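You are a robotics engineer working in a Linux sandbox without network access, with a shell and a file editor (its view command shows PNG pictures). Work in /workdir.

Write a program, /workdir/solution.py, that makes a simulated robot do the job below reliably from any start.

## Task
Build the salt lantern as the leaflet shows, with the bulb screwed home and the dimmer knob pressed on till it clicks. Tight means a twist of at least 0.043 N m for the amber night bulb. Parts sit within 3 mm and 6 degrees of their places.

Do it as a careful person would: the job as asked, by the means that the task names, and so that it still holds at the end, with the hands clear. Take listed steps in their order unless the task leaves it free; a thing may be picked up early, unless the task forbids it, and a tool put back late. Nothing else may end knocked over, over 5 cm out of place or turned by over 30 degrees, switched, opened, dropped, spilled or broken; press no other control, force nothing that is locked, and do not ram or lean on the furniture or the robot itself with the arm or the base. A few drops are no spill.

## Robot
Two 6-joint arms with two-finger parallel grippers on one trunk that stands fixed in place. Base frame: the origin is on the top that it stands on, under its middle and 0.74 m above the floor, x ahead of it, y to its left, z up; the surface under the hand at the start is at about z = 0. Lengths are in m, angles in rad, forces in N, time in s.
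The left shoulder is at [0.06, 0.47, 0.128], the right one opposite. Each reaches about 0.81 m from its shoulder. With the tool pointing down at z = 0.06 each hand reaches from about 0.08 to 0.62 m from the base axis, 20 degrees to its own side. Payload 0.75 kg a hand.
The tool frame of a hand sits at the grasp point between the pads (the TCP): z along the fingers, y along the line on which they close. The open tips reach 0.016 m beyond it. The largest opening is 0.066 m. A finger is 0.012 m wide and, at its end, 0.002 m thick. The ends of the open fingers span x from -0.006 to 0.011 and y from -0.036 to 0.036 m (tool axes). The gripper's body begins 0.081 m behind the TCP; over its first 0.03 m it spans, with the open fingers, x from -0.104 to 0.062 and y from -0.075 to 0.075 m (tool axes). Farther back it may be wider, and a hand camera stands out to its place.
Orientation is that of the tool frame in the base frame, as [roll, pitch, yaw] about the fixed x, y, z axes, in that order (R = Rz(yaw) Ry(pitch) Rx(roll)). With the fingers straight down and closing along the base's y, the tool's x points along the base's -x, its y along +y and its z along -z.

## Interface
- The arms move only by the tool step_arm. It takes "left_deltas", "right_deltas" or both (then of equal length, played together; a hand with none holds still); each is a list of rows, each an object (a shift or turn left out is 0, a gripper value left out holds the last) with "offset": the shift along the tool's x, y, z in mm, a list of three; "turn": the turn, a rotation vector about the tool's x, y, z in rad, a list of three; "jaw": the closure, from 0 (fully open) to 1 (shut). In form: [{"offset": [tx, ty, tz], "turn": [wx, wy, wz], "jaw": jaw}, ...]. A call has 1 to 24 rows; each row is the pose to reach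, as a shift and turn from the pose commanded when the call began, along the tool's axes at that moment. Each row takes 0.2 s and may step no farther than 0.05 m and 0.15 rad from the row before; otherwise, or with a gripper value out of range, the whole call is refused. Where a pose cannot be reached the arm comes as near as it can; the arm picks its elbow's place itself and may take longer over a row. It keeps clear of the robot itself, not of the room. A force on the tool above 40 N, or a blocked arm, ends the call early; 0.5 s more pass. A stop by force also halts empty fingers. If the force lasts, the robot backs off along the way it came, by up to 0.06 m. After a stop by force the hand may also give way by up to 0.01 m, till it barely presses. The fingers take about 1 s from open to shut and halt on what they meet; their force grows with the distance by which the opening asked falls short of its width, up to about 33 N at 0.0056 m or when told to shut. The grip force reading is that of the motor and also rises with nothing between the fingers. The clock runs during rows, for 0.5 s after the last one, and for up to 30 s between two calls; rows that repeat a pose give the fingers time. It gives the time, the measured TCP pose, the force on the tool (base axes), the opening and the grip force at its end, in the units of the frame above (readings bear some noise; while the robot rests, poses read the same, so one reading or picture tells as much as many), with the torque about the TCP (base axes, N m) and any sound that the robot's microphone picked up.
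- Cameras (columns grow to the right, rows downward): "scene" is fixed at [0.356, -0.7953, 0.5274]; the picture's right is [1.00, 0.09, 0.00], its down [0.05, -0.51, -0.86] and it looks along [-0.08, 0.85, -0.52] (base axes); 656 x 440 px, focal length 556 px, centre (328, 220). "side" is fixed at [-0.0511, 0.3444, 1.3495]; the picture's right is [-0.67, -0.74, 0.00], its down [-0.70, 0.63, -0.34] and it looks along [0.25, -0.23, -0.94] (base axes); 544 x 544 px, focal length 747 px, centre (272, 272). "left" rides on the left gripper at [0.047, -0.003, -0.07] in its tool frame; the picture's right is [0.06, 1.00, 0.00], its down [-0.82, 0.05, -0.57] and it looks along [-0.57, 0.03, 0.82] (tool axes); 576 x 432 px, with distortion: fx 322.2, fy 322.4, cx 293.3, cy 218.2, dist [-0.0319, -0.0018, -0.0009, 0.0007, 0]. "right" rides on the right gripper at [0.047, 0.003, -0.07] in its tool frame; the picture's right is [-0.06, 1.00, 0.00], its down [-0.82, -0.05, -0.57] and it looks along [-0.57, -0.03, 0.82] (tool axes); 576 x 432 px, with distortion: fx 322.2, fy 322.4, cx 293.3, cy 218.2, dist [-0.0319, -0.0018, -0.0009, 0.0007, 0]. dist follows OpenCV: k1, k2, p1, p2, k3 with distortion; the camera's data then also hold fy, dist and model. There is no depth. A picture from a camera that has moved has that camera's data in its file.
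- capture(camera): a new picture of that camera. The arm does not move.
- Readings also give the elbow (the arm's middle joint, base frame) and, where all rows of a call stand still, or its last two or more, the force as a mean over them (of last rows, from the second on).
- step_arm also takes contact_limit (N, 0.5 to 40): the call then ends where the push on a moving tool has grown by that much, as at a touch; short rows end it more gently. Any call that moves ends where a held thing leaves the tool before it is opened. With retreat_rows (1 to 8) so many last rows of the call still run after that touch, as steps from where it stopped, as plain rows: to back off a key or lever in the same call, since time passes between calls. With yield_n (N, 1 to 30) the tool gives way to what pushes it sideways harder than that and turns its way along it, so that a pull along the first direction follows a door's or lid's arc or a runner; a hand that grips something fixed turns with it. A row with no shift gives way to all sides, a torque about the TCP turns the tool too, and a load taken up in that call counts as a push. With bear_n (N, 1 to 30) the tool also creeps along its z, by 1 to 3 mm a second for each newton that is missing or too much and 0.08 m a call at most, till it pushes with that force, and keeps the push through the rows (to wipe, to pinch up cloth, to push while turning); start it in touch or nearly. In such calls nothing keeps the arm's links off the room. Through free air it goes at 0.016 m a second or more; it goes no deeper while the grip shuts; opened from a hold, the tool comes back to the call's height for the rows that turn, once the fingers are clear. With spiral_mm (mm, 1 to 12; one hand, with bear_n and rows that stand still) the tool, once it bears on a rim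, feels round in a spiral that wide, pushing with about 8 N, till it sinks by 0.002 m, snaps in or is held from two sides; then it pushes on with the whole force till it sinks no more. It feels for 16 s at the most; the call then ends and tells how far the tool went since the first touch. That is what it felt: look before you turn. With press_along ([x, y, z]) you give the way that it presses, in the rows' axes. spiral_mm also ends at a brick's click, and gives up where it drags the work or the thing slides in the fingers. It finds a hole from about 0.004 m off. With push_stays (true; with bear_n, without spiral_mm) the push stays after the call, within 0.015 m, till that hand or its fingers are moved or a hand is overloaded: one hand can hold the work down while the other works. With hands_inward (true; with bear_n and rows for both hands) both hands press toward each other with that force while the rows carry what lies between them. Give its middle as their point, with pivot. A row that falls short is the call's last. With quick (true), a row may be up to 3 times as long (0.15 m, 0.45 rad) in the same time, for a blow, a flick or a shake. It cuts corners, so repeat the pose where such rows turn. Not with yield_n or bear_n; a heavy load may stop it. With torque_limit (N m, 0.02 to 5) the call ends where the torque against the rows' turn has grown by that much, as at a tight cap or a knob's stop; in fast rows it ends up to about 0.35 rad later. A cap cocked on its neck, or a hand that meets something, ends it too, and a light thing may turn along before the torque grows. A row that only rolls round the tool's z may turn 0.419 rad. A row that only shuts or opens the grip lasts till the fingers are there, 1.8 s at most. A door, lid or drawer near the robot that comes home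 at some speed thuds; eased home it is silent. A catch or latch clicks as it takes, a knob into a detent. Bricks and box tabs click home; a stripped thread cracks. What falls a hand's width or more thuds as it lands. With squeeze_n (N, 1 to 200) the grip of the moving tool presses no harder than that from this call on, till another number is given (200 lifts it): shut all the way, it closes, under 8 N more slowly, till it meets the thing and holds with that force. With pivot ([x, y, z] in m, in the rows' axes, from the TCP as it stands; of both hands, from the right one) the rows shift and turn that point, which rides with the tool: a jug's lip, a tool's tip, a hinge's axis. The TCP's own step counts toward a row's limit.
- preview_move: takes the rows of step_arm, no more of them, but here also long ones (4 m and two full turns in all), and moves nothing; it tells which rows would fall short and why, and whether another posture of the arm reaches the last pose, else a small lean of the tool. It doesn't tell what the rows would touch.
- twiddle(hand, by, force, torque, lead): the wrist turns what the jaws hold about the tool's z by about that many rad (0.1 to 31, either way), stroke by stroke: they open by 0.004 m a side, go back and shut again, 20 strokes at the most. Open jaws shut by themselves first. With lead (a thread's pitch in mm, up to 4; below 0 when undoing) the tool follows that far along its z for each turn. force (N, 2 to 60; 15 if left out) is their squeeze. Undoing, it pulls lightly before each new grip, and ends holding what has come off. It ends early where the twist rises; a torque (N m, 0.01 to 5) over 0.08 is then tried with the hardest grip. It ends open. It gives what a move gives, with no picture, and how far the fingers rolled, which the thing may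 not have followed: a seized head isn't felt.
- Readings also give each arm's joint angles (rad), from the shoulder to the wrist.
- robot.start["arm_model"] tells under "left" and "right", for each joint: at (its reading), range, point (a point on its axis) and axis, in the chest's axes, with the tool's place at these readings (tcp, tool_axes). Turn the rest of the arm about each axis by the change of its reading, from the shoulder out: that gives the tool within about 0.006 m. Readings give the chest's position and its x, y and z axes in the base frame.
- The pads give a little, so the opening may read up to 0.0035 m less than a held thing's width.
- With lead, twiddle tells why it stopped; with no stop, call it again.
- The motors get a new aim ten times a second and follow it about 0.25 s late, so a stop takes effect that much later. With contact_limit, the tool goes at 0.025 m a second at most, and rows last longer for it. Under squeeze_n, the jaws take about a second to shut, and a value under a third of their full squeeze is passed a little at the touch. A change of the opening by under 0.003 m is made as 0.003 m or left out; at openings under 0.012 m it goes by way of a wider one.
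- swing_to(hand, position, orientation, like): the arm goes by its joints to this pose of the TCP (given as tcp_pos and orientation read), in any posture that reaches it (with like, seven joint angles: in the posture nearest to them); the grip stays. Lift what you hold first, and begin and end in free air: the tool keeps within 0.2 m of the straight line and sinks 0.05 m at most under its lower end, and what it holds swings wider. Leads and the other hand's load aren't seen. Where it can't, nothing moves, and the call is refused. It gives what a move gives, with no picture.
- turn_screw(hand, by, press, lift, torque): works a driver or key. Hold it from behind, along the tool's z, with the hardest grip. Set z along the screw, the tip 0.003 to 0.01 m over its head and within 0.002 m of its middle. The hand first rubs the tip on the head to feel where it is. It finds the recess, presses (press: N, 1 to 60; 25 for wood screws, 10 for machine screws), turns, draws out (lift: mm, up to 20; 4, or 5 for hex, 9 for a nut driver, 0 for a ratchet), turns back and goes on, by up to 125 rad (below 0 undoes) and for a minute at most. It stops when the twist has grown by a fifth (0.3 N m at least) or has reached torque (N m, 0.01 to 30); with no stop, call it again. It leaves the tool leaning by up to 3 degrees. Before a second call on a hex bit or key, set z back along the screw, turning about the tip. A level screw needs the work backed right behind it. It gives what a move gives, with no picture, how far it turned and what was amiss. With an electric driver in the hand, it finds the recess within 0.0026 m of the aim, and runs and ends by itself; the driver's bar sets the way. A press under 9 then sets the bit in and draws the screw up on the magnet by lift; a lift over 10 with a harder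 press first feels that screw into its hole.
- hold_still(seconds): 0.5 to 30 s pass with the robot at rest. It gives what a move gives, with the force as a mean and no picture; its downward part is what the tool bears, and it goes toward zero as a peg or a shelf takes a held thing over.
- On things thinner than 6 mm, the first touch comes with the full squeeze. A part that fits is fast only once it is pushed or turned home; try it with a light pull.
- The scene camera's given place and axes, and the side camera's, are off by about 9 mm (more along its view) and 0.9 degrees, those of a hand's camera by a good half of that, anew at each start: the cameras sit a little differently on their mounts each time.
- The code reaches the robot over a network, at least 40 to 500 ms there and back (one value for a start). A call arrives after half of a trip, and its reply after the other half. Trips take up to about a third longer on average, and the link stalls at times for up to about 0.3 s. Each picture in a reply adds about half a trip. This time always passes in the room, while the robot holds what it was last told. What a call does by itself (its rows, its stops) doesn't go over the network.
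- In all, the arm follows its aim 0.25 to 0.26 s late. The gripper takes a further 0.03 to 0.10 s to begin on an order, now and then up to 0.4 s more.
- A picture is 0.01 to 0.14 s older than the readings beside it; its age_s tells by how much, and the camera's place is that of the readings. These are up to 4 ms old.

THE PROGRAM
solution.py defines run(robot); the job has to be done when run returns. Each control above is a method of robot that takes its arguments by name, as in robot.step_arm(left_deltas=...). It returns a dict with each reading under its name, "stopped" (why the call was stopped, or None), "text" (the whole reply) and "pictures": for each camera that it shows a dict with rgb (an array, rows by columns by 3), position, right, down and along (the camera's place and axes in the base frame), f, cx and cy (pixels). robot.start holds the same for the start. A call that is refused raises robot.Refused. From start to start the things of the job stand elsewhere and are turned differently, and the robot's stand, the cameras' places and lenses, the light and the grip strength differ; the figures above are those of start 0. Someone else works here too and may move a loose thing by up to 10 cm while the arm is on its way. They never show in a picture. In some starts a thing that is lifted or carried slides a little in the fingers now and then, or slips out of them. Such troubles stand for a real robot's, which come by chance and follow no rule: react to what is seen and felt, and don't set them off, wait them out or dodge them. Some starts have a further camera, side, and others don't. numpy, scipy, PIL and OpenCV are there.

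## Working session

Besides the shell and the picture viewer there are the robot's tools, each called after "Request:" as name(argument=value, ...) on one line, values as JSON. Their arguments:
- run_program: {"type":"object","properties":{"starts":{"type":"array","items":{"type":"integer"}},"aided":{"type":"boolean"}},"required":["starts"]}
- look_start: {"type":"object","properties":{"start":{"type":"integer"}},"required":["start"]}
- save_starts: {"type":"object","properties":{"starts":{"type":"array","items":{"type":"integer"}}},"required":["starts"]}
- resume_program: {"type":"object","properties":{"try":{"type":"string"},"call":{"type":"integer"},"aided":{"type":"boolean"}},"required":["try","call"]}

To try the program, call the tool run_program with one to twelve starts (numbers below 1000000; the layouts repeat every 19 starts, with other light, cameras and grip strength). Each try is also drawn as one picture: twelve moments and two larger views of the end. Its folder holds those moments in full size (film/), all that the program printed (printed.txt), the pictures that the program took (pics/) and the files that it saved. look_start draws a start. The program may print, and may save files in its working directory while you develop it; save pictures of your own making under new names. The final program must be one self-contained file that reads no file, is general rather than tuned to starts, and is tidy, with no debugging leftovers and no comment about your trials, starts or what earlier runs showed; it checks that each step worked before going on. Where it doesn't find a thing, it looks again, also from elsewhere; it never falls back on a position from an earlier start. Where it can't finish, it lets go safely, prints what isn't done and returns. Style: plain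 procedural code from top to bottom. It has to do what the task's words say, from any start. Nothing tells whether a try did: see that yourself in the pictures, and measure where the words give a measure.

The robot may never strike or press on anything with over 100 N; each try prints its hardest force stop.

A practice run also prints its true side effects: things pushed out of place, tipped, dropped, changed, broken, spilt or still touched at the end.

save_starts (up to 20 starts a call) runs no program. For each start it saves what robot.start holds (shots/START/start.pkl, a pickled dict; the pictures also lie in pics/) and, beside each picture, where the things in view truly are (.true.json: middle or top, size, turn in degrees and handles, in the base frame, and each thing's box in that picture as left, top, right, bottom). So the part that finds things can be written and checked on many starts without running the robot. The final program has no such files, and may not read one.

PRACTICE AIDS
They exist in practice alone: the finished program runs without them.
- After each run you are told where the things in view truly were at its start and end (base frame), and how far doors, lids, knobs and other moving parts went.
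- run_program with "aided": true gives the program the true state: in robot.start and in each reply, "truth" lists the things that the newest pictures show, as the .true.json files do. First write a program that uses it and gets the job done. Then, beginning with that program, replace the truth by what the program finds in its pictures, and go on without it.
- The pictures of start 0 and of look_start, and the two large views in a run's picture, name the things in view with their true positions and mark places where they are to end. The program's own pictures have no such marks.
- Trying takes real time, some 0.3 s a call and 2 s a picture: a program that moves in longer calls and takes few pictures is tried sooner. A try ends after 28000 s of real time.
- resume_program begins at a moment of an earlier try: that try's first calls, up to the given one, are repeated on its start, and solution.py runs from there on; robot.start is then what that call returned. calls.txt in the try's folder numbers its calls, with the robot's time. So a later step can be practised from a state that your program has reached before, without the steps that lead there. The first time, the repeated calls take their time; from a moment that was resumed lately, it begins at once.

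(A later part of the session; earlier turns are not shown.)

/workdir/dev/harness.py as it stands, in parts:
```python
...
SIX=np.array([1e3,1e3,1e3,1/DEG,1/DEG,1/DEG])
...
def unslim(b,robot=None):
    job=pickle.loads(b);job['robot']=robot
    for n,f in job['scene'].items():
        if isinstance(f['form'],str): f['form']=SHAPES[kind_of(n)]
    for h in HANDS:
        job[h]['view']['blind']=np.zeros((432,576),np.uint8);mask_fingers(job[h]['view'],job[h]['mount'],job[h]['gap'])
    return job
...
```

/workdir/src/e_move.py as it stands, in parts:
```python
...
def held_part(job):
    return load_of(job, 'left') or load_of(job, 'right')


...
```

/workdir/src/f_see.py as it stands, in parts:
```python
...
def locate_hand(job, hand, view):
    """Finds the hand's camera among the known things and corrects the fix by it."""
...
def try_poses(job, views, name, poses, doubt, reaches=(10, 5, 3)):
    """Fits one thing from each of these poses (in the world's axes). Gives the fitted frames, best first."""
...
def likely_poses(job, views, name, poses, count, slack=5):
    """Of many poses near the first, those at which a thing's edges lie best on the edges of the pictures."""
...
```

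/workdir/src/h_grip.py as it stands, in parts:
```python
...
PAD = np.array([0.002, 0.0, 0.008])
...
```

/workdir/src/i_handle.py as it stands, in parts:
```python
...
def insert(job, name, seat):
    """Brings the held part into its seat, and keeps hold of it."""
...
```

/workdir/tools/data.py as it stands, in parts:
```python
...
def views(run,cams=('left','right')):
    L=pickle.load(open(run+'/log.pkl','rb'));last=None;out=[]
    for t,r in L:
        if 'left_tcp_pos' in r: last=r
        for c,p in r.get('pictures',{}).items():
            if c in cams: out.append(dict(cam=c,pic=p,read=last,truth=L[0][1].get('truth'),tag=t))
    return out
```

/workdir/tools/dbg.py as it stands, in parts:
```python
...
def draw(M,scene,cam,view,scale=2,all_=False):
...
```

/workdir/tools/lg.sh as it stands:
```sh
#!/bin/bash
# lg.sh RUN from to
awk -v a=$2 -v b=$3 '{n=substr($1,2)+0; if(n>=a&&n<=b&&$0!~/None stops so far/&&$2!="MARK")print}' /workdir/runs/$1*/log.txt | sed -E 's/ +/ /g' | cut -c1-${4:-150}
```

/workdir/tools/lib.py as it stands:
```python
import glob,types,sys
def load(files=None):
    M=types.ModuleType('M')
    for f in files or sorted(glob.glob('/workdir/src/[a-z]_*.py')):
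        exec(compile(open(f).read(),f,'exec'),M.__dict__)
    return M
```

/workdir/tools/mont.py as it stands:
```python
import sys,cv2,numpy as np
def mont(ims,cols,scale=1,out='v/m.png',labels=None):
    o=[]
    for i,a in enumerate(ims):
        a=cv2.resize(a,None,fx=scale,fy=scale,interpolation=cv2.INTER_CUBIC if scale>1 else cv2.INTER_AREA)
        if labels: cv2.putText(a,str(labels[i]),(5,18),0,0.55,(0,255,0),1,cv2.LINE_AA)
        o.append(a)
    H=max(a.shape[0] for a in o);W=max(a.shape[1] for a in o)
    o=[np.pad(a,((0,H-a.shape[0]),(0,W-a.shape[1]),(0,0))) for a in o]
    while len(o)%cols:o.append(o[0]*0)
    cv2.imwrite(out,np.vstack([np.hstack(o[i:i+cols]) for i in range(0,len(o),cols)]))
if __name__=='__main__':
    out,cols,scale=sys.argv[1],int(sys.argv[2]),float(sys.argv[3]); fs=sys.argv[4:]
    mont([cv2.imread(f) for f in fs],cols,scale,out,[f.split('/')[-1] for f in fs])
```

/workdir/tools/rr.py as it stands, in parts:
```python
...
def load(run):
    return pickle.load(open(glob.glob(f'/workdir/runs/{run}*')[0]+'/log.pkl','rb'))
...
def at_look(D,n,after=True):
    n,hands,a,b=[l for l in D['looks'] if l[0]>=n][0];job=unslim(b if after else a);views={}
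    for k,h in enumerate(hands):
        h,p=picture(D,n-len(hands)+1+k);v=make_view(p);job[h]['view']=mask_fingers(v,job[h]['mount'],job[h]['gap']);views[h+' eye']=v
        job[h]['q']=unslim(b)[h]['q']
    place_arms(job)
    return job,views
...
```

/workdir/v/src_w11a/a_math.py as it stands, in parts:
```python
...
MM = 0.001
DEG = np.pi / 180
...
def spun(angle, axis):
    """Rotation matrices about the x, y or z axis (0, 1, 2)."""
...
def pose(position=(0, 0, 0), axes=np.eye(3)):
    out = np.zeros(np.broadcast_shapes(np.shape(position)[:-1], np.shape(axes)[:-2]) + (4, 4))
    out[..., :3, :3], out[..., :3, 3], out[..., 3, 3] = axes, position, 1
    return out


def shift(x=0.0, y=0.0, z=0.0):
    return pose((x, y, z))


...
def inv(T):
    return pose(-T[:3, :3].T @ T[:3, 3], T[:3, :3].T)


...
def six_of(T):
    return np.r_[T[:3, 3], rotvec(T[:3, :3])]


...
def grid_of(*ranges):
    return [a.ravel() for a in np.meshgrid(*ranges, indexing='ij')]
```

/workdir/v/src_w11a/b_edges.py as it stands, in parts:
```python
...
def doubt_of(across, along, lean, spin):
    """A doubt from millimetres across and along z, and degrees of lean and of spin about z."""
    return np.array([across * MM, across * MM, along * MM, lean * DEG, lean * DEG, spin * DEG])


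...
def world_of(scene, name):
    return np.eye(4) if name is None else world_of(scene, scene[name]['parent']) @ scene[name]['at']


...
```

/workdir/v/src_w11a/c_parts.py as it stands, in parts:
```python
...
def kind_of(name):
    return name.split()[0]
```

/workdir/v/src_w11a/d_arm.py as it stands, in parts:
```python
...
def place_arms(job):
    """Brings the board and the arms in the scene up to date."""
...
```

```bash
cd /workdir; tools/lg.sh 037_start116 449 560 170 | head -75; python3 tools/rr.py 037_start116 487 490 -c 2 -s 1.3
```

```text
[449] PICK tile 2 left tilt 0 z 56
[452] eye tile 2 [-0.4 -0.2 -0. 0. -0.1 -0.3] 0.97/34
[454] eye tile 2 [-0. -0.1 -0. 0. -0. -0.1] 1.00/34
[457] got [0.9 0. 0.8] F [-0.4 0.2 6.2] gap 11.2
[459] fix left False [-0.04, -2.86, 8.18, 1.28, 0.4, 0.38]
[459] look ('left',) [False] board:1.00/34 tile2:0.75/36
[459] look off slip [ 3.8 0. -7.7 -0.1 -90.4 0.1] 0.75/36
[462] look ('left',) [False] board:1.00/26 tile2:0.73/33
[462] look off slip [ 3.4 0. -8.3 -0.1 -91.8 0.1] 0.73/33
[462] PICK tile 2 right tilt 30 z 82
[466] eye tile 2 [ 0.9 14.9 -2.9 -0.8 0.8 1.2] 0.75/30
[468] eye tile 2 [ 0.3 -0.3 0. 0.2 0.2 -0.6] 1.00/30
[470] eye tile 2 [ 0. 0.3 0. -0. 0. -0. ] 0.95/58
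[473] got [ 0.5 0. -0.1] F [-0.9 -3.1 0.2] gap 11.2
[476] look off slip [ 0.6 0.1 -0.9 0.1 -1.2 0.1] 0.88/42
[482] carry off [-0.5 0.8 0.4 0.3 -0.1 -0.2] F [-1.9 -4.9 -4.5] gap 11.2
[483] carry off [-0.2 0. -1.4 0.1 0.1 -0.1] F [-1.5 -6.2 -4.8] gap 11.2
[485] look off [-0.8 3.5 -0.5 0.8 0.2 0.1] slip [-1.1 0.1 -2.9 0.1 -1.9 0. ] 0.52/114
[486] carry off [ -0.6 1.4 -10.6 0.7 0.8 0.3] F [ 0.7 5.4 -0.6] gap 11.2
[487] carry off [ 0.6 0.8 -1.9 -0. -0.1 0.1] F [-1.7 -6.4 -4.1] gap 11.2
[489] look off [ 0.6 1.2 -1.8 0.3 -0.1 0.1] slip [-1. 0.2 -2.9 0. -2.2 -0. ] 0.49/117
[490] carry off [ 0.5 -1. 7.2 -0.5 -0.5 -0. ] F [-1.3 -4. 1.4] gap 11.2
[492] look off [ 0.5 -2.3 7.2 -1.6 -0.6 -0.1] slip [-1.2 0.1 -3. 0. -1. 0.1] 0.54/122
[492] ENTER tile 2 False -0.43
[495] look off [ 0.5 -0.3 19.6 -0.3 -0.3 -0.3] slip [-1.3 0.1 -2.8 -0. -2. 0. ] 0.47/115
[496] carry off [-0.9 -0.7 -4.3 0.3 0.7 -0.1] F [ 1.7 6.6 -0.1] gap 11.2
[497] carry off [-0.1 -0.2 0. -0. 0. 0.2] F [-1.7 -5.8 -4.1] gap 11.2
[499] look off [-0.1 -0.5 0.3 -0.1 0.1 0.2] slip [-0.9 0.1 -3. -0. -1.9 0. ] 0.54/114
[500] carry off [ 0.1 -0.6 7.5 -0.5 -0.7 0.2] F [-1. -1.6 2. ] gap 11.2
[502] look off [ 0.4 -2.1 7.5 -1.8 -0.8 0.2] slip [-1.1 0.1 -3.1 0. -0.6 0.1] 0.52/122
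[502] ENTER tile 2 False -0.90
[505] look off [ 0. 0.1 19. -0.5 -0.7 0.1] slip [-1. 0.1 -3. -0.1 -2. 0. ] 0.48/113
[506] carry off [-0.3 0. -2.3 0.1 0.3 -0.2] F [1.4 7.4 0.2] gap 11.2
[507] carry off [ 0.6 0.4 0.9 -0. -0.2 0. ] F [-1.6 -5.8 -3.6] gap 11.2
[509] look off [ 0.8 0. 1.3 -0.1 -0.1 -0. ] slip [-0.5 0.1 -3.2 -0.1 -1.9 0. ] 0.47/114
[510] carry off [ 0.2 -1.4 7.8 -0.7 -0.5 0.2] F [-1.2 -3.7 1.1] gap 11.2
[512] look off [ 0. -2.7 7.1 -2.2 -0.7 0.3] slip [-1.3 0. -3.1 -0. -0.5 0.1] 0.50/122
[512] ENTER tile 2 False -0.76
[515] look off [ 0.5 -1.5 17.5 -1.8 -0.4 0.4] slip [-1.3 0. -3.1 -0. -0.5 0.1] 0.45/114
[516] carry off [-0.5 -0.1 -1. -0.1 -0. -0.1] F [1.2 7.3 0.1] gap 11.2
[517] carry off [-0.4 -0.4 1.5 -0.1 -0.4 -0. ] F [-1.5 -5.3 -4.1] gap 11.2
[519] look off [-0.6 0.9 1.6 1. -0.2 -0.1] slip [-1.1 0. -2.9 -0.1 -1.5 0. ] 0.52/114
[520] carry off [ 0.7 -1.2 7.2 -0.7 -0.4 -0.2] F [-1.4 -3.7 0.1] gap 11.2
[522] look off [ 0.7 -2. 7.2 -1.3 -0.5 -0.1] slip [-1.3 0. -2.9 -0.1 -0.9 0.1] 0.52/122
[522] ENTER tile 2 False -0.16
[525] look off [ 1. -1.2 20.4 -1. -0.4 -0.1] slip [-1.4 0. -2.9 -0.1 -1.2 0.1] 0.51/115
[526] carry off [-0.3 0.1 -0.1 -0.1 0.2 0.1] F [ 1.5 4.7 -1.2] gap 11.2
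[527] carry off [-0.1 -0.7 1.3 -0.1 -0.2 -0.1] F [-0.9 -4.6 -3.9] gap 11.2
[529] look off [-0.1 -0.5 1.8 0.4 -0.2 -0.1] slip [-0.6 0. -3.2 -0.1 -1.7 0. ] 0.50/114
[530] carry off [ 1.5 -1. 7.4 -0.7 -0.5 0.3] F [-2.2 -5.2 0.7] gap 11.2
[532] look off [ 1.5 -3.7 6.8 -3.3 -0.6 0.2] slip [-1.9 0. -3. -0. 0.8 0.2] 0.50/122
[532] ENTER tile 2 False -1.28
[535] look off [ 1.6 -0.8 19.6 -0.8 -0.3 0.1] slip [-0.8 0. -3.1 -0.2 -1.5 0.1] 0.47/113
[536] carry off [ 0.6 -0.4 0.1 0.1 -0.1 -0.1] F [ 2.4 7.4 -0.2] gap 11.2
[537] carry off [ 0.3 0.9 0.7 -0.1 -0.1 0.1] F [-0.8 -3. -2.6] gap 11.2
[539] look off [ 0.2 0.4 1.1 0.2 -0. 0.1] slip [-0.2 0.1 -3.3 -0.2 -1.9 0. ] 0.49/114
[540] carry off [ 1. -1.2 7.9 -0.8 -0.6 0.1] F [-0.9 -1.2 2.7] gap 11.2
[542] look off [ 0.7 -1.3 7.4 -1.4 -0.7 0. ] slip [-0.7 0. -3.2 -0.1 -1.3 0.1] 0.48/120
[542] ENTER tile 2 False -0.48
[545] look off [ 1. -0.2 19.9 -0.6 -0.5 0. ] slip [-0.6 0. -3.1 -0.1 -2. 0.1] 0.50/113
[545] SETBACK tile the tile does not go in
[550] carry off [-0.6 1.2 -1.3 0.2 0. 0.4] F [-0.2 -3.6 -3. ] gap 11.2
[551] carry off [-0.5 0. -1.3 0.2 -0. -0.1] F [-1.7 -5. -4.7] gap 11.2
[553] look off [-0.2 -0.5 -1.3 -0.3 -0. -0.1] slip [-0.5 -0. -3.3 -0.1 -1.5 0.1] 0.59/125
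[554] carry off [ 0.6 -1.4 7.7 -0.9 -0.4 0. ] F [-1.6 -4.3 1.4] gap 11.2
[556] look off [ 0.6 -1.7 7.9 -1.2 -0.4 0. ] slip [-0.4 -0. -3.4 -0.1 -1.3 0.1] 0.68/152
[556] ENTER tile 2 False -0.77
[559] look off [ 0.3 -0.4 18. -0.7 -0.1 -0.1] slip [-1.2 -0.1 -2.9 -0.1 -1.4 0.2] 0.62/138
[560] carry off [-1.4 -0. -2.6 0.4 0.7 -0.2] F [ 2.4 7.6 -0.8] gap 11.2
```

View /workdir/v/a.png

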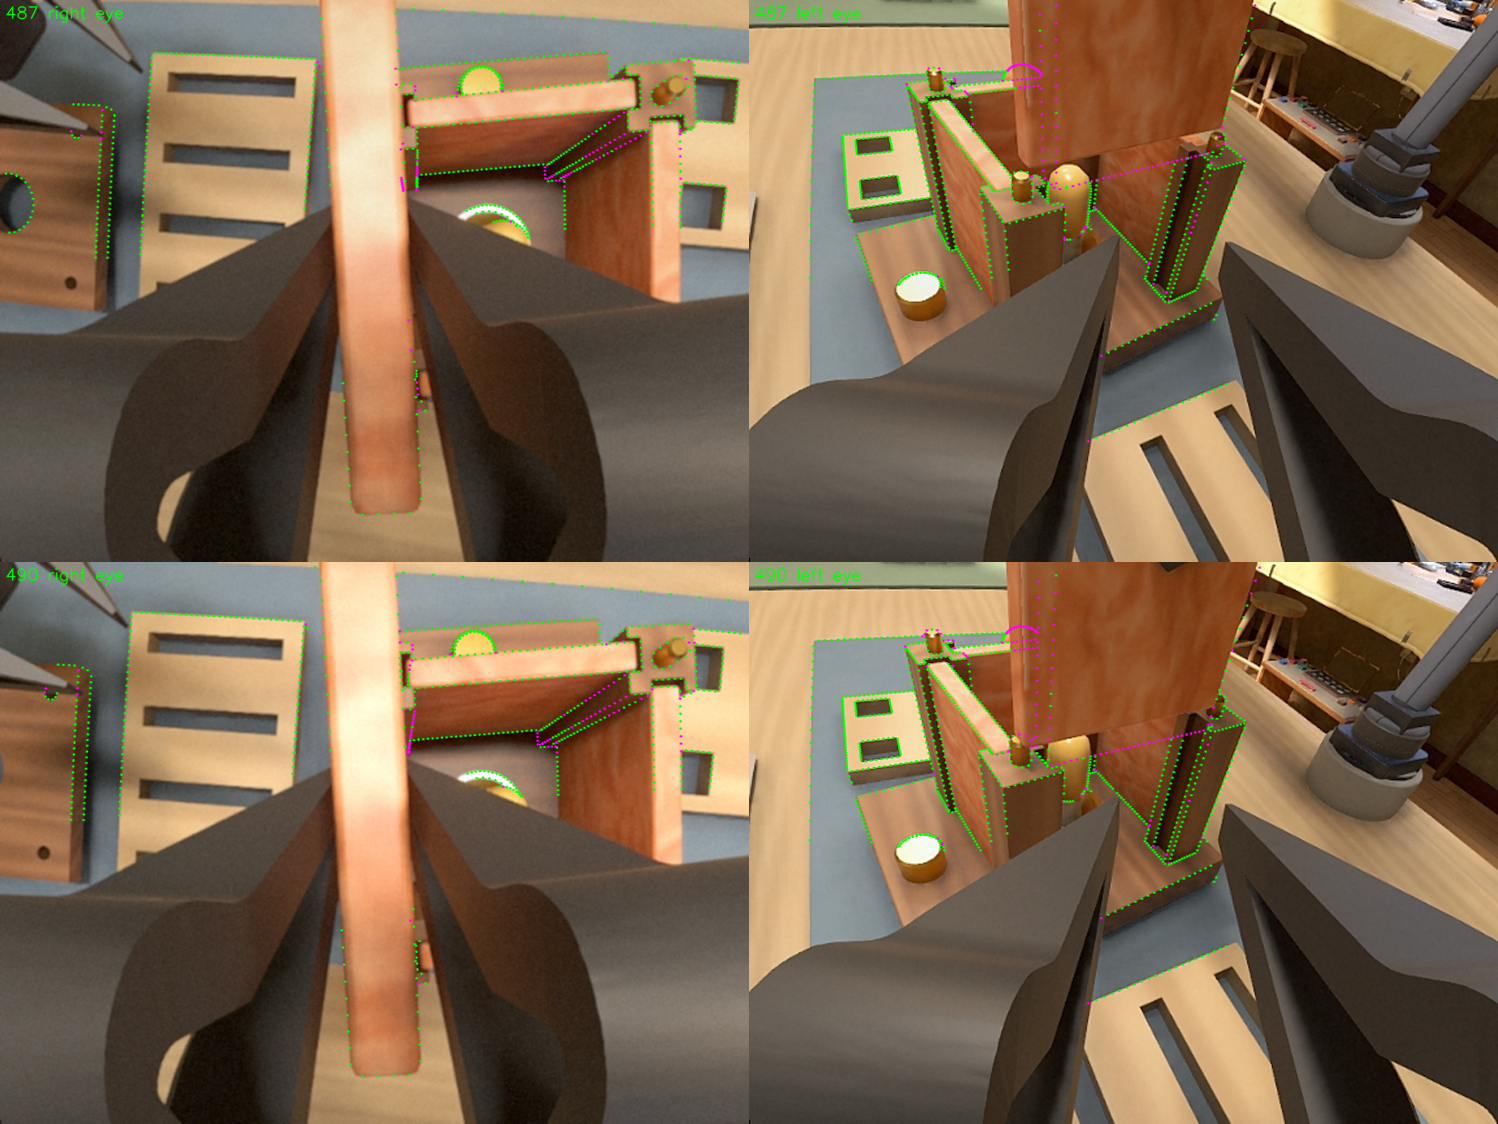

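```bash
cd /workdir; python3 tools/rr.py 037_start116 459 462 -c 2 -s 1.2; cat > /tmp/t7.py <<'E'
import sys;sys.path.insert(0,'/workdir/tools')
from rr import *
np.set_printoptions(precision=1,suppress=True,linewidth=160)
seen={}
for run in ('037_start117','037_start113','037_start115','037_start120','037_start121','037_start128'):
    D=load(run)
    for n,nm,args,r in D['calls']:
        for t in r.get('truth',[]):
            if t['centre'][1]<-0.55: seen[run,t['name']]=(t['centre'],t.get('size'),t['yaw'])
for k,v in seen.items(): print(k,v)
D=load('037_start116');job,views=at_look(D,459,False)
locate_hand(job,'left',views['left eye']);place_arms(job);f=job['scene']['tile 2']
for sw in (0,):
    for r in try_poses(job,views,'tile 2',[world_of(job['scene'],'tile 2')],doubt_of(2,2,1.5,1.5),(6,3)): print(r['support'],r['count'],six_of(inv(f['at'])@r['at'])*SIX)
E
python3 /tmp/t7.py
```

```text
('037_start117', 'tray') ([0.306, -0.75, 0.018], [0.13, 0.17, 0.035], -90.0)
('037_start117', 'pillow mist') ([0.136, -0.72, 0.046], [0.033, 0.033, 0.092], -90.0)
('037_start113', 'tray') ([0.256, -0.75, 0.018], [0.13, 0.17, 0.035], -90.0)
('037_start113', 'pillow mist') ([0.086, -0.72, 0.046], [0.033, 0.033, 0.092], -90.0)
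('037_start115', 'pillow mist') ([0.136, -0.77, 0.046], [0.033, 0.033, 0.092], -90.0)
('037_start115', 'tray') ([0.306, -0.8, 0.018], [0.13, 0.17, 0.035], -90.0)
('037_start120', 'tray') ([0.306, -0.8, 0.018], [0.13, 0.17, 0.035], -90.0)
('037_start120', 'pillow mist') ([0.136, -0.77, 0.046], [0.033, 0.033, 0.092], -90.0)
('037_start121', 'tray') ([0.256, -0.75, 0.018], [0.13, 0.17, 0.035], -90.0)
('037_start128', 'pillow mist') ([0.136, -0.77, 0.046], [0.033, 0.033, 0.092], -90.0)
('037_start128', 'tray') ([0.306, -0.8, 0.018], [0.13, 0.17, 0.035], -90.0)
0.13793103448275862 29 [ 0.4 -0.  -0.2  0.  -0.7 -1. ]
```

View /workdir/v/a.png

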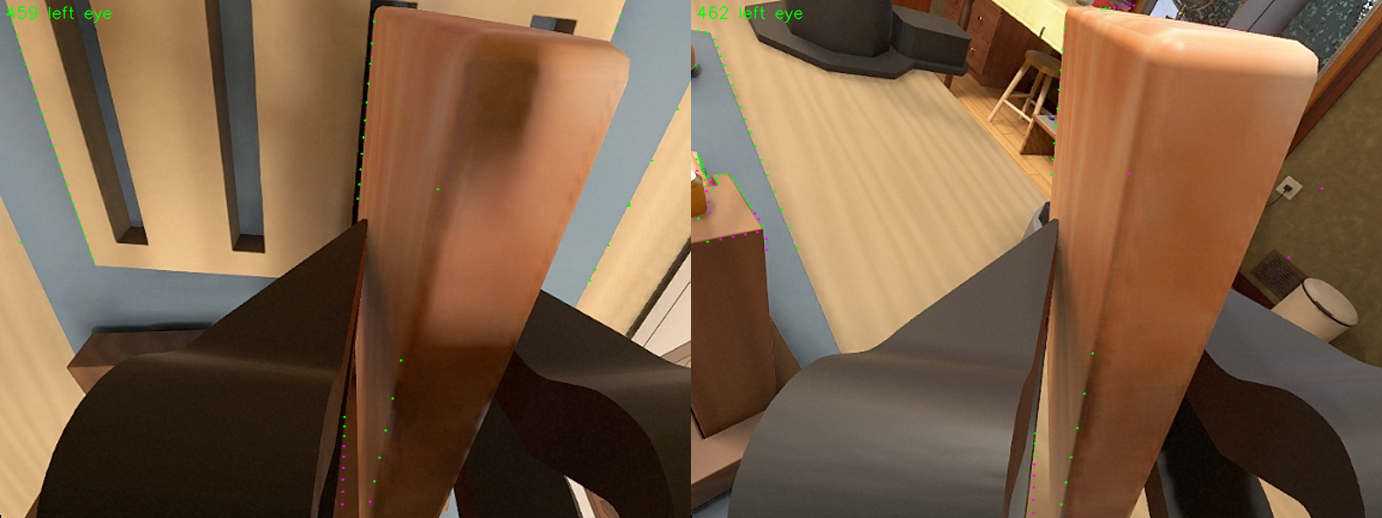

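```bash
cd /workdir; cat > /tmp/t8.py <<'E'
import sys;sys.path.insert(0,'/workdir/tools')
from rr import *
np.set_printoptions(precision=1,suppress=True,linewidth=160)
D=load('037_start116');job,views=at_look(D,459,False)
place_arms(job);f=job['scene']['tile 2'];name='tile 2'
H=job['scene']['left']['at']
def sl(r): return six_of(pose(-PAD)@r['at']@inv(f['gripped'])@pose(PAD))*SIX
doubt=doubt_of(2,2,1.5,1.5)
x, z, swing = grid_of(*[np.r_[0, np.arange(*span)] for span in ((-9, 10, 1.5), (-8, 22, 1.5), (-24,25,1.2))])
slips = pose(np.c_[x, 0 * x, z] * MM + PAD, spun(swing * DEG, 1)) @ pose(-PAD)
poses=H@slips@f['at']
for r in try_poses(job,views,name,likely_poses(job,views,name,poses,6),doubt,(6,3)): print('search',round(r['support'],2),r['count'],sl(r))
print()
R=try_poses(job,views,name,[H@shift(z=z*MM)@pose(PAD,spun(s*DEG,1))@pose(-PAD)@f['at'] for z in range(0,30,3) for s in (-10,0,10)],doubt,(10,6,3))
for r in R[:8]: print('line',round(r['support'],2),r['count'],sl(r))
f['at']=R[0]['at'];cv2.imwrite('v/a.png',np.asarray(dbg.draw(M,job['scene'],'left eye',views['left eye'],1.5))[...,::-1])
E
python3 /tmp/t8.py; sed -n 1,376p src/b_edges.py | grep -n "^def " 
```

```text
search 0.22 50 [-7.7 -0.3 19.5 -0.3 13.7  0.5]
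search 0.21 52 [-5.1 -0.7 20.3  0.5 13.9  0. ]
search 0.21 53 [-6.3  0.2 21.8 -0.1 12.2  0.3]
search 0.16 44 [-8.3  0.  20.6 -0.7 14.3  0.1]
search 0.17 53 [-8.6 -0.1 20.6 -0.5 12.3  0.6]
search 0.18 62 [-8.5  0.1 22.5 -0.  10.6  0.4]

line 0.58 33 [  2.3  -1.7  26.2  -0.5 -10.1   2.9]
line 0.47 32 [  3.5  -1.2  -0.   -0.2 -11.2   0.8]
line 0.42 50 [-0.3 -0.5  0.9 -0.1 -0.   1.9]
line 0.46 26 [ 0.4 -1.3 27.6 -0.6 -0.1  0.2]
line 0.43 35 [-0.3 -0.8 21.9 -0.3  0.1  1.1]
line 0.37 76 [-0.8 -0.4 -0.5  0.  10.7  1.2]
line 0.36 64 [  4.1  -0.9   5.3   0.  -11.3   1.4]
line 0.34 35 [-0.1 -0.3  6.8 -0.4  0.6 -0.2]
3:def edge(a, b, face, other, step=2.5 * MM):
11:def rectangle(x, y, wide, deep):
15:def prism(outline, low, high, step=2.5 * MM, foot=True):
29:def pit(outline, z, step=2.5 * MM):
35:def circle(x, y, z, radius, count, face=UP):
42:def lathe(x, y, profile, step=2 * MM):
48:def block(x, y, wide, deep, low, high, round_=False):
52:def rod(x, y, radius, low, high):
56:def shape(edges=(), solids=(), turned=(), rounding=0.0):
61:def outline_of(form, eye):
85:def hidden_by(solids, points, eye, grow):
106:def make_view(picture):
118:def project(view, points):
130:def rays(view, pixels):
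139:def on_level(view, camera, pixels, z):
144:def in_sight(view, pixels, border=4):
151:def sample(image, pixels):
157:def edge_peaks(view, pixels, normals, reach):
180:def frame(at, doubt=0.0, form=None, parent=None, use=1.0):
185:def doubt_of(across, along, lean, spin):
190:def chain(scene, name):
194:def world_of(scene, name):
198:def visible_edges(scene, camera_name, view):
224:def match(scene, views, reach):
234:def misfit(scene, views, pair, blur):
245:def fit(scene, views, reaches=(8, 4, 3)):
284:def edge_maps(view, slack):
306:def edge_score(view, pixels, normals, slack):
315:def best_few(scores, places, apart, count):
324:def camera_guesses(scene, camera_name, view, span, roll, stray=0.0, count=5):
347:def from_above(view, camera, z, xs, ys):
355:def search(view, camera, marks, z, yaws, area, count, slack=3, cell=2 * MM):
```

View /workdir/v/a.png

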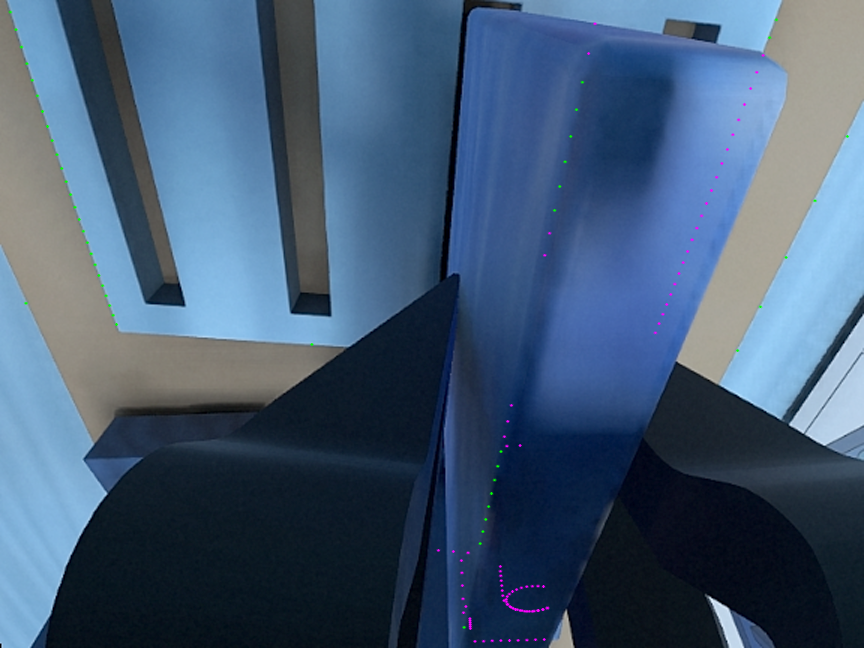

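```bash
cd /workdir; sed -n 95,320p src/b_edges.py
```

```text
    b = (way[..., :2] * start[..., :2]).sum(2)
    root = b * b - a * ((start[..., :2] ** 2).sum(2) - half[..., 0] ** 2)
    width = np.sqrt(np.maximum(root, 0))
    is_round = solids[None, :, 6] > 0
    enter = np.where(is_round, np.maximum(enter, (-b - width) / a), enter)
    leave = np.where(is_round, np.minimum(leave, (-b + width) / a), leave)
    return (np.maximum(enter, 0) < np.minimum(leave, 1)).any(1)


# ---------------------------------------------------------------- pictures

def make_view(picture):
    rgb = np.asarray(picture['rgb'])
    image = cv2.GaussianBlur(rgb.astype(np.float32), (0, 0), 0.6)
    axes = np.column_stack([picture['right'], picture['down'], picture['along']]).astype(float)
    u, _, v = np.linalg.svd(axes)
    return {'rgb': rgb, 'image': image, 'given': pose(picture['position'], u @ v),
            'focal': np.array([picture['f'], picture.get('fy', picture['f'])], float),
            'centre': np.array([picture['cx'], picture['cy']], float) - 0.5,
            'dist': np.asarray(picture.get('dist', np.zeros(5)), float),
            'blind': np.zeros(rgb.shape[:2], np.uint8)}


def project(view, points):
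    """Pixels of points given in the camera's axes."""
    xy = points[..., :2] / np.maximum(points[..., 2:], 1e-3)
    k1, k2, p1, p2, k3 = view['dist'][:5]
    x, y = xy[..., 0], xy[..., 1]
    r2 = np.minimum(x * x + y * y, 2.0)
    gain = 1 + r2 * (k1 + r2 * (k2 + r2 * k3))
    bent = np.stack([x * gain + 2 * p1 * x * y + p2 * (r2 + 2 * x * x),
                     y * gain + 2 * p2 * x * y + p1 * (r2 + 2 * y * y)], -1)
    return bent * view['focal'] + view['centre']


def rays(view, pixels):
    """Directions, in the camera's axes and at depth one, of pixels."""
    pixels = np.asarray(pixels, float)
    out = np.concatenate([(pixels - view['centre']) / view['focal'], np.ones(pixels.shape[:-1] + (1,))], -1)
    for _ in range(4):
        out[..., :2] += (pixels - project(view, out)) / view['focal']
    return out


def on_level(view, camera, pixels, z):
    way = rays(view, pixels) @ camera[:3, :3].T
    return camera[:3, 3] + way * ((z - camera[2, 3]) / np.minimum(way[..., 2:], -1e-3))


def in_sight(view, pixels, border=4):
    high, wide = view['blind'].shape
    x, y = np.rint(np.clip(pixels[..., 0], -9, 9999)).astype(int), np.rint(np.clip(pixels[..., 1], -9, 9999)).astype(int)
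    inside = (x >= border) & (x < wide - border) & (y >= border) & (y < high - border)
    return inside & (view['blind'][np.clip(y, 0, high - 1), np.clip(x, 0, wide - 1)] == 0)


def sample(image, pixels):
    grid = pixels.astype(np.float32).reshape(len(pixels), -1, 2)
    values = cv2.remap(image, grid[..., 0], grid[..., 1], cv2.INTER_LINEAR, borderMode=cv2.BORDER_REPLICATE)
    return values.reshape(pixels.shape[:-1] + image.shape[2:])


def edge_peaks(view, pixels, normals, reach):
    """Across each expected edge: the offsets of the colour steps within reach, and how clear each is."""
    steps = np.arange(-reach - 2, reach + 3)
    along = np.c_[-normals[:, 1], normals[:, 0]]
    grid = (pixels[:, None, None] + steps[None, :, None, None] * normals[:, None, None]
            + np.array([-1.5, 0, 1.5])[None, None, :, None] * along[:, None, None])
    colours = sample(view['image'], grid)
    line = colours.mean(2)
    across = np.linalg.norm(line[:, 2:] - line[:, :-2], axis=2) / 2
    sideways = np.linalg.norm(colours[:, 1:-1, 2] - colours[:, 1:-1, 0], axis=2) / 3
    before, here, after = across[:, :-2], across[:, 1:-1], across[:, 2:]
    offsets = steps[2:-2] + np.clip(0.5 * (before - after) / np.minimum(before - 2 * here + after, -1e-6), -0.5, 0.5)
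    contrast = np.maximum(here - 1.2, 0) / (line[:, 2:-2].mean(2) + 40)
    clear = contrast ** 2 / (contrast ** 2 + 0.04 ** 2) * np.exp(-(sideways[:, 1:-1] / (0.5 * here + 0.5)) ** 2)
    clear = clear * ((here >= before) & (here > after))
    best = np.argsort(-clear, axis=1)[:, :5]
    return np.take_along_axis(offsets, best, 1), np.take_along_axis(clear, best, 1)


# ---------------------------------------------------------------- fitting shapes to pictures
# A scene maps names to frames. A frame has a pose 'at' in its parent's axes, an expected pose 'guess',
# the doubt of that guess along and about its own axes (0 holds it), and perhaps a shape.

def frame(at, doubt=0.0, form=None, parent=None, use=1.0):
    return {'at': at.copy(), 'guess': at.copy(), 'doubt': np.zeros(6) + doubt, 'form': form,
            'parent': parent, 'use': use}


def doubt_of(across, along, lean, spin):
    """A doubt from millimetres across and along z, and degrees of lean and of spin about z."""
    return np.array([across * MM, across * MM, along * MM, lean * DEG, lean * DEG, spin * DEG])


def chain(scene, name):
    return [] if name is None else [name] + chain(scene, scene[name]['parent'])


def world_of(scene, name):
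    return np.eye(4) if name is None else world_of(scene, scene[name]['parent']) @ scene[name]['at']


def visible_edges(scene, camera_name, view):
    """For each shape in use: its unhidden edge points (own axes), their pixels and normals in the picture."""
    camera = world_of(scene, camera_name)
    things = {n: inv(camera) @ world_of(scene, n) for n, f in scene.items()
              if f['form'] is not None and n not in chain(scene, camera_name)}
    backs = {n: inv(T) for n, T in things.items()}
    found = {}
    for name, T in things.items():
        if not scene[name]['use'] or scene[name].get('only in', camera_name) != camera_name:
            continue
        points, tangents = outline_of(scene[name]['form'], backs[name][:3, 3])
        seen = apply(T, points)
        pixels = project(view, seen)
        way = project(view, apply(T, points + tangents * 1e-4)) - pixels
        keep = (seen[:, 2] > 0.02) & in_sight(view, pixels)
        keep &= np.linalg.norm(way, axis=1) * seen[:, 2] / view['focal'][0] > 0.12e-4
        for other, back in backs.items():
            if keep.any():
                keep[keep] = ~hidden_by(scene[other]['form']['solids'], apply(back, seen[keep]), back[:3, 3],
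                                        -0.3 * MM if other == name else -0.1 * MM)
        if keep.any():
            way = unit(way[keep])
            found[name] = (points[keep], pixels[keep], np.c_[way[:, 1], -way[:, 0]])
    return found


def match(scene, views, reach):
    pairs = []
    for camera_name, view in views.items():
        for name, (points, pixels, normals) in visible_edges(scene, camera_name, view).items():
            offsets, clear = edge_peaks(view, pixels, normals, reach)
            pairs.append({'camera': camera_name, 'name': name, 'points': points, 'normals': normals,
                          'steps': (pixels * normals).sum(1)[:, None] + offsets, 'clear': clear})
    return pairs


def misfit(scene, views, pair, blur):
    """Per edge point: how far the likeliest colour step lies from it, and the belief in that step."""
    camera = world_of(scene, pair['camera'])
    spots = apply(world_of(scene, pair['name']), pair['points'])
    seen = apply(inv(camera), spots)
    gaps = pair['steps'] - (project(views[pair['camera']], seen) * pair['normals']).sum(1)[:, None]
    odds = pair['clear'] * np.exp(-0.5 * (gaps / blur) ** 2)
    total = odds.sum(1)
    return (odds * gaps).sum(1) / (total + 1e-9), total / (total + 0.15), spots, seen, camera


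def fit(scene, views, reaches=(8, 4, 3)):
    """Moves the doubted frames till their shapes' edges lie on the colour steps of the pictures.
    Leaves in each frame its 'support' (the share of its edge points that found a step), the 'count' of
    these points and the 'spread' (covariance) that is left."""
    free = [n for n, f in scene.items() if f['doubt'].any()]
    slot = {n: slice(6 * i, 6 * i + 6) for i, n in enumerate(free)}
    stiffness = np.concatenate([1 / np.maximum(scene[n]['doubt'], 1e-7) ** 2 for n in free] + [np.zeros(0)])
    normal, pairs = np.diag(stiffness), []
    for reach in reaches:
        pairs = match(scene, views, reach)
        for blur in np.geomspace(reach / 2, max(0.8, reach / 5), 4) if free else ():
            normal = np.diag(stiffness)
            pull = -stiffness * np.concatenate([six_of(inv(scene[n]['guess']) @ scene[n]['at']) for n in free])
            frames = {n: world_of(scene, n) for n in free}
            for pair in pairs:
                gap, belief, spots, seen, camera = misfit(scene, views, pair, blur)
                slope = pair['normals'] * views[pair['camera']]['focal'] / seen[:, 2:]
                slope = np.c_[slope, -(slope * seen[:, :2]).sum(1) / seen[:, 2]] @ camera[:3, :3].T
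                rows = np.zeros((len(gap), len(stiffness)))
                for sign, end in ((1, pair['name']), (-1, pair['camera'])):
                    for n in chain(scene, end):
                        if n in slot:
                            R, origin = frames[n][:3, :3], frames[n][:3, 3]
                            rows[:, slot[n]] += sign * np.hstack([slope @ R, np.cross(spots - origin, slope) @ R])
                weight = belief * scene[pair['name']]['use'] / (0.7 + 0.5 * blur) ** 2
                normal += rows.T @ (rows * weight[:, None])
                pull += rows.T @ (weight * gap)
            step = np.linalg.solve(normal, pull)
            for n in free:
                scene[n]['at'] = scene[n]['at'] @ nudge(step[slot[n]])
    spread = np.linalg.inv(normal) if free else None
    for name, f in scene.items():
        beliefs = [misfit(scene, views, p, 0.9)[1] for p in pairs if name in (p['name'], p['camera'])]
        beliefs = np.concatenate(beliefs + [np.zeros(0)])
        f['count'] = len(beliefs)
        f['support'] = float((beliefs > 0.5).mean()) if len(beliefs) else 0.0
        f['spread'] = spread[slot[name], slot[name]] if name in slot else np.zeros((6, 6))


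def edge_maps(view, slack):
    """For eight directions, a picture of how clear an edge of that direction lies within slack pixels."""
    key = ('maps', slack)
    if key not in view:
        smooth = cv2.GaussianBlur(view['image'], (0, 0), 0.8)
        dx, dy = cv2.Sobel(smooth, cv2.CV_32F, 1, 0) / 8, cv2.Sobel(smooth, cv2.CV_32F, 0, 1) / 8
        xx, yy, xy = (dx * dx).sum(2), (dy * dy).sum(2), (dx * dy).sum(2)
        contrast = np.maximum(np.sqrt(xx + yy) - 1, 0) / (smooth.mean(2) + 40)
        clear = contrast ** 2 / (contrast ** 2 + 0.05 ** 2) * (view['blind'] == 0)
        angle = 0.5 * np.arctan2(2 * xy, xx - yy)
        maps = []
        for k in range(8):
            layer = (clear * np.exp(-(wrap(angle - k * np.pi / 8, np.pi) / 0.3) ** 2)).astype(np.float32)
            layer = cv2.dilate(layer, np.ones((slack | 1, slack | 1), np.uint8))
            layer = cv2.GaussianBlur(layer, (0, 0), 0.4 * slack)
            layer -= cv2.blur(layer, (8 * slack + 15, 8 * slack + 15))
            layer[view['blind'] > 0] = 0
            maps.append(np.pad(layer[1:-1, 1:-1], 1))
        view[key] = np.array(maps)
    return view[key]


def edge_score(view, pixels, normals, slack):
    """The mean clearness of edges at the pixels, over the last axis of points."""
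    maps = edge_maps(view, slack)
    bins = np.rint(np.arctan2(normals[..., 1], normals[..., 0]) / (np.pi / 8)).astype(int) % 8
    x = np.clip(pixels[..., 0] + 0.5, 0, maps.shape[2] - 1).astype(int)
    y = np.clip(pixels[..., 1] + 0.5, 0, maps.shape[1] - 1).astype(int)
    return maps[bins, y, x].mean(-1)


def best_few(scores, places, apart, count):
    """The indices of the highest scores whose places lie apart."""
    scores, picks = scores.astype(float), []
    while len(picks) < count and np.isfinite(scores.max()):
        picks.append(int(scores.argmax()))
        scores[np.linalg.norm(places - places[picks[-1]], axis=1) < apart] = -np.inf
```

```bash
cd /workdir; cat > /tmp/t9.py <<'E'
import sys;sys.path.insert(0,'/workdir/tools')
from rr import *
np.set_printoptions(precision=0,suppress=True,linewidth=160)
low=[]
for r in sorted(glob.glob('runs/024_*')+glob.glob('runs/033_*')+glob.glob('runs/037_*')):
    run=r.split('/')[1]
    try: D=load(run)
    except Exception: continue
    for n,hands,a,b in D['looks']:
        A,B=unslim(a),unslim(b);name=held_part(A)
        if not name or name not in B['scene']: continue
        f,g=A['scene'][name],B['scene'][name]
        d=six_of(pose(-PAD)@g['at']@inv(f['at'])@pose(PAD))*SIX
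        if (np.abs(d[:3]).max()>4.5 or np.abs(d[3:]).max()>6) and name!='dome': print(run,n,name,len(hands),d,f"{g['support']:.2f}/{g['count']}")
        if kind_of(name)=='tile' and g['support']<0.62: low.append((run[-3:],n,len(hands),round(g['support'],2),g['count']))
print([l for l in low if l[0]!='116'])
E
python3 /tmp/t9.py
```

```text
024_start19 392 tile 2 1 [ 4. -0. -1. -0.  7.  0.] 0.76/50
024_start19 399 tile 2 2 [-3.  0.  0. -0. -7. -0.] 0.90/143
024_start20 377 tile 3 2 [ 2. -0.  5. -0. -0. -0.] 0.95/128
024_start25 382 tile 1 2 [ 1.  0. 10. -0.  1. -0.] 0.93/120
024_start25 506 roof 2 [0. 0. 6. 1. 0. 0.] 0.99/258
024_start26 54 knob 1 [ 1.  0. -3. -0. -7. -0.] 0.93/46
024_start27 49 knob 1 [ 1.  0. -4.  0. -7. -0.] 0.96/45
024_start27 61 knob 2 [-1. -0.  1. -0.  8.  0.] 0.87/61
024_start28 374 tile 1 2 [-3.  0. -2. -0. 12.  0.] 0.93/15
024_start28 468 tile 0 2 [-5. -0. -2.  0.  5. -0.] 0.65/26
033_start101 445 tile 2 1 [-7. -0.  1. -0.  1. -0.] 0.64/89
033_start101 453 tile 2 2 [ 6. -0. -1.  0. -2. -0.] 0.92/119
033_start102 138 bulb 1 [-1.  0. -5. -0. -0. -0.] 0.97/39
033_start105 66 knob 1 [ 1. -0. -2. -0.  6. -0.] 1.00/48
033_start106 135 bulb 1 [ 4.  0. -3. -0. -9. -0.] 0.84/56
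037_start112 346 tile 0 2 [ 2. -0.  5. -0.  1.  0.] 0.90/156
037_start115 272 post 0 2 [-1.  0.  4.  0. -7. -0.] 0.86/187
037_start116 334 tile 1 1 [ 5. -0.  2.  0.  2. -0.] 0.67/21
037_start116 422 tile 3 1 [ 1. -0. -5.  1. -0. -0.] 0.72/60
037_start116 443 tile 3 2 [ 0. -0. 14.  0.  5. -0.] 0.64/50
037_start116 459 tile 2 1 [  4.   0.  -8.  -0. -90.   0.] 0.75/36
037_start116 689 tile 2 2 [ 6. -0.  7.  0.  2. -0.] 0.60/112
037_start116 725 tile 2 1 [ 9.  0.  8.  0.  2. -0.] 0.69/51
037_start116 748 tile 2 2 [ 6. -0. -4.  0. -0. -0.] 0.65/173
037_start116 795 tile 2 2 [ 5. -0. -3. -0.  3.  0.] 0.41/131
037_start116 798 tile 2 2 [-6.  0.  3.  0. -1. -0.] 0.60/137
037_start116 860 tile 2 2 [-5.  0. -9.  0. -2. -0.] 0.61/119
037_start116 870 tile 2 2 [  3.   0.   9.   0. -12.   0.] 0.61/119
037_start116 950 tile 2 2 [ -6.   0. -10.  -0.  -1.  -0.] 0.67/132
037_start116 960 tile 2 2 [ -0.  -0.   2.   0. -13.  -0.] 0.69/139
037_start116 970 tile 2 1 [-9. -0. 13. -0.  4.  1.] 0.66/64
037_start116 982 tile 2 1 [ 5.  0. -6.  0.  1. -0.] 0.55/44
037_start116 1079 tile 2 2 [ 1.  0. 20.  0. 90. -0.] 0.84/98
[('t28', 391, 1, 0.14, 7), ('109', 380, 2, 0.44, 108), ('109', 394, 2, 0.51, 109)]
```

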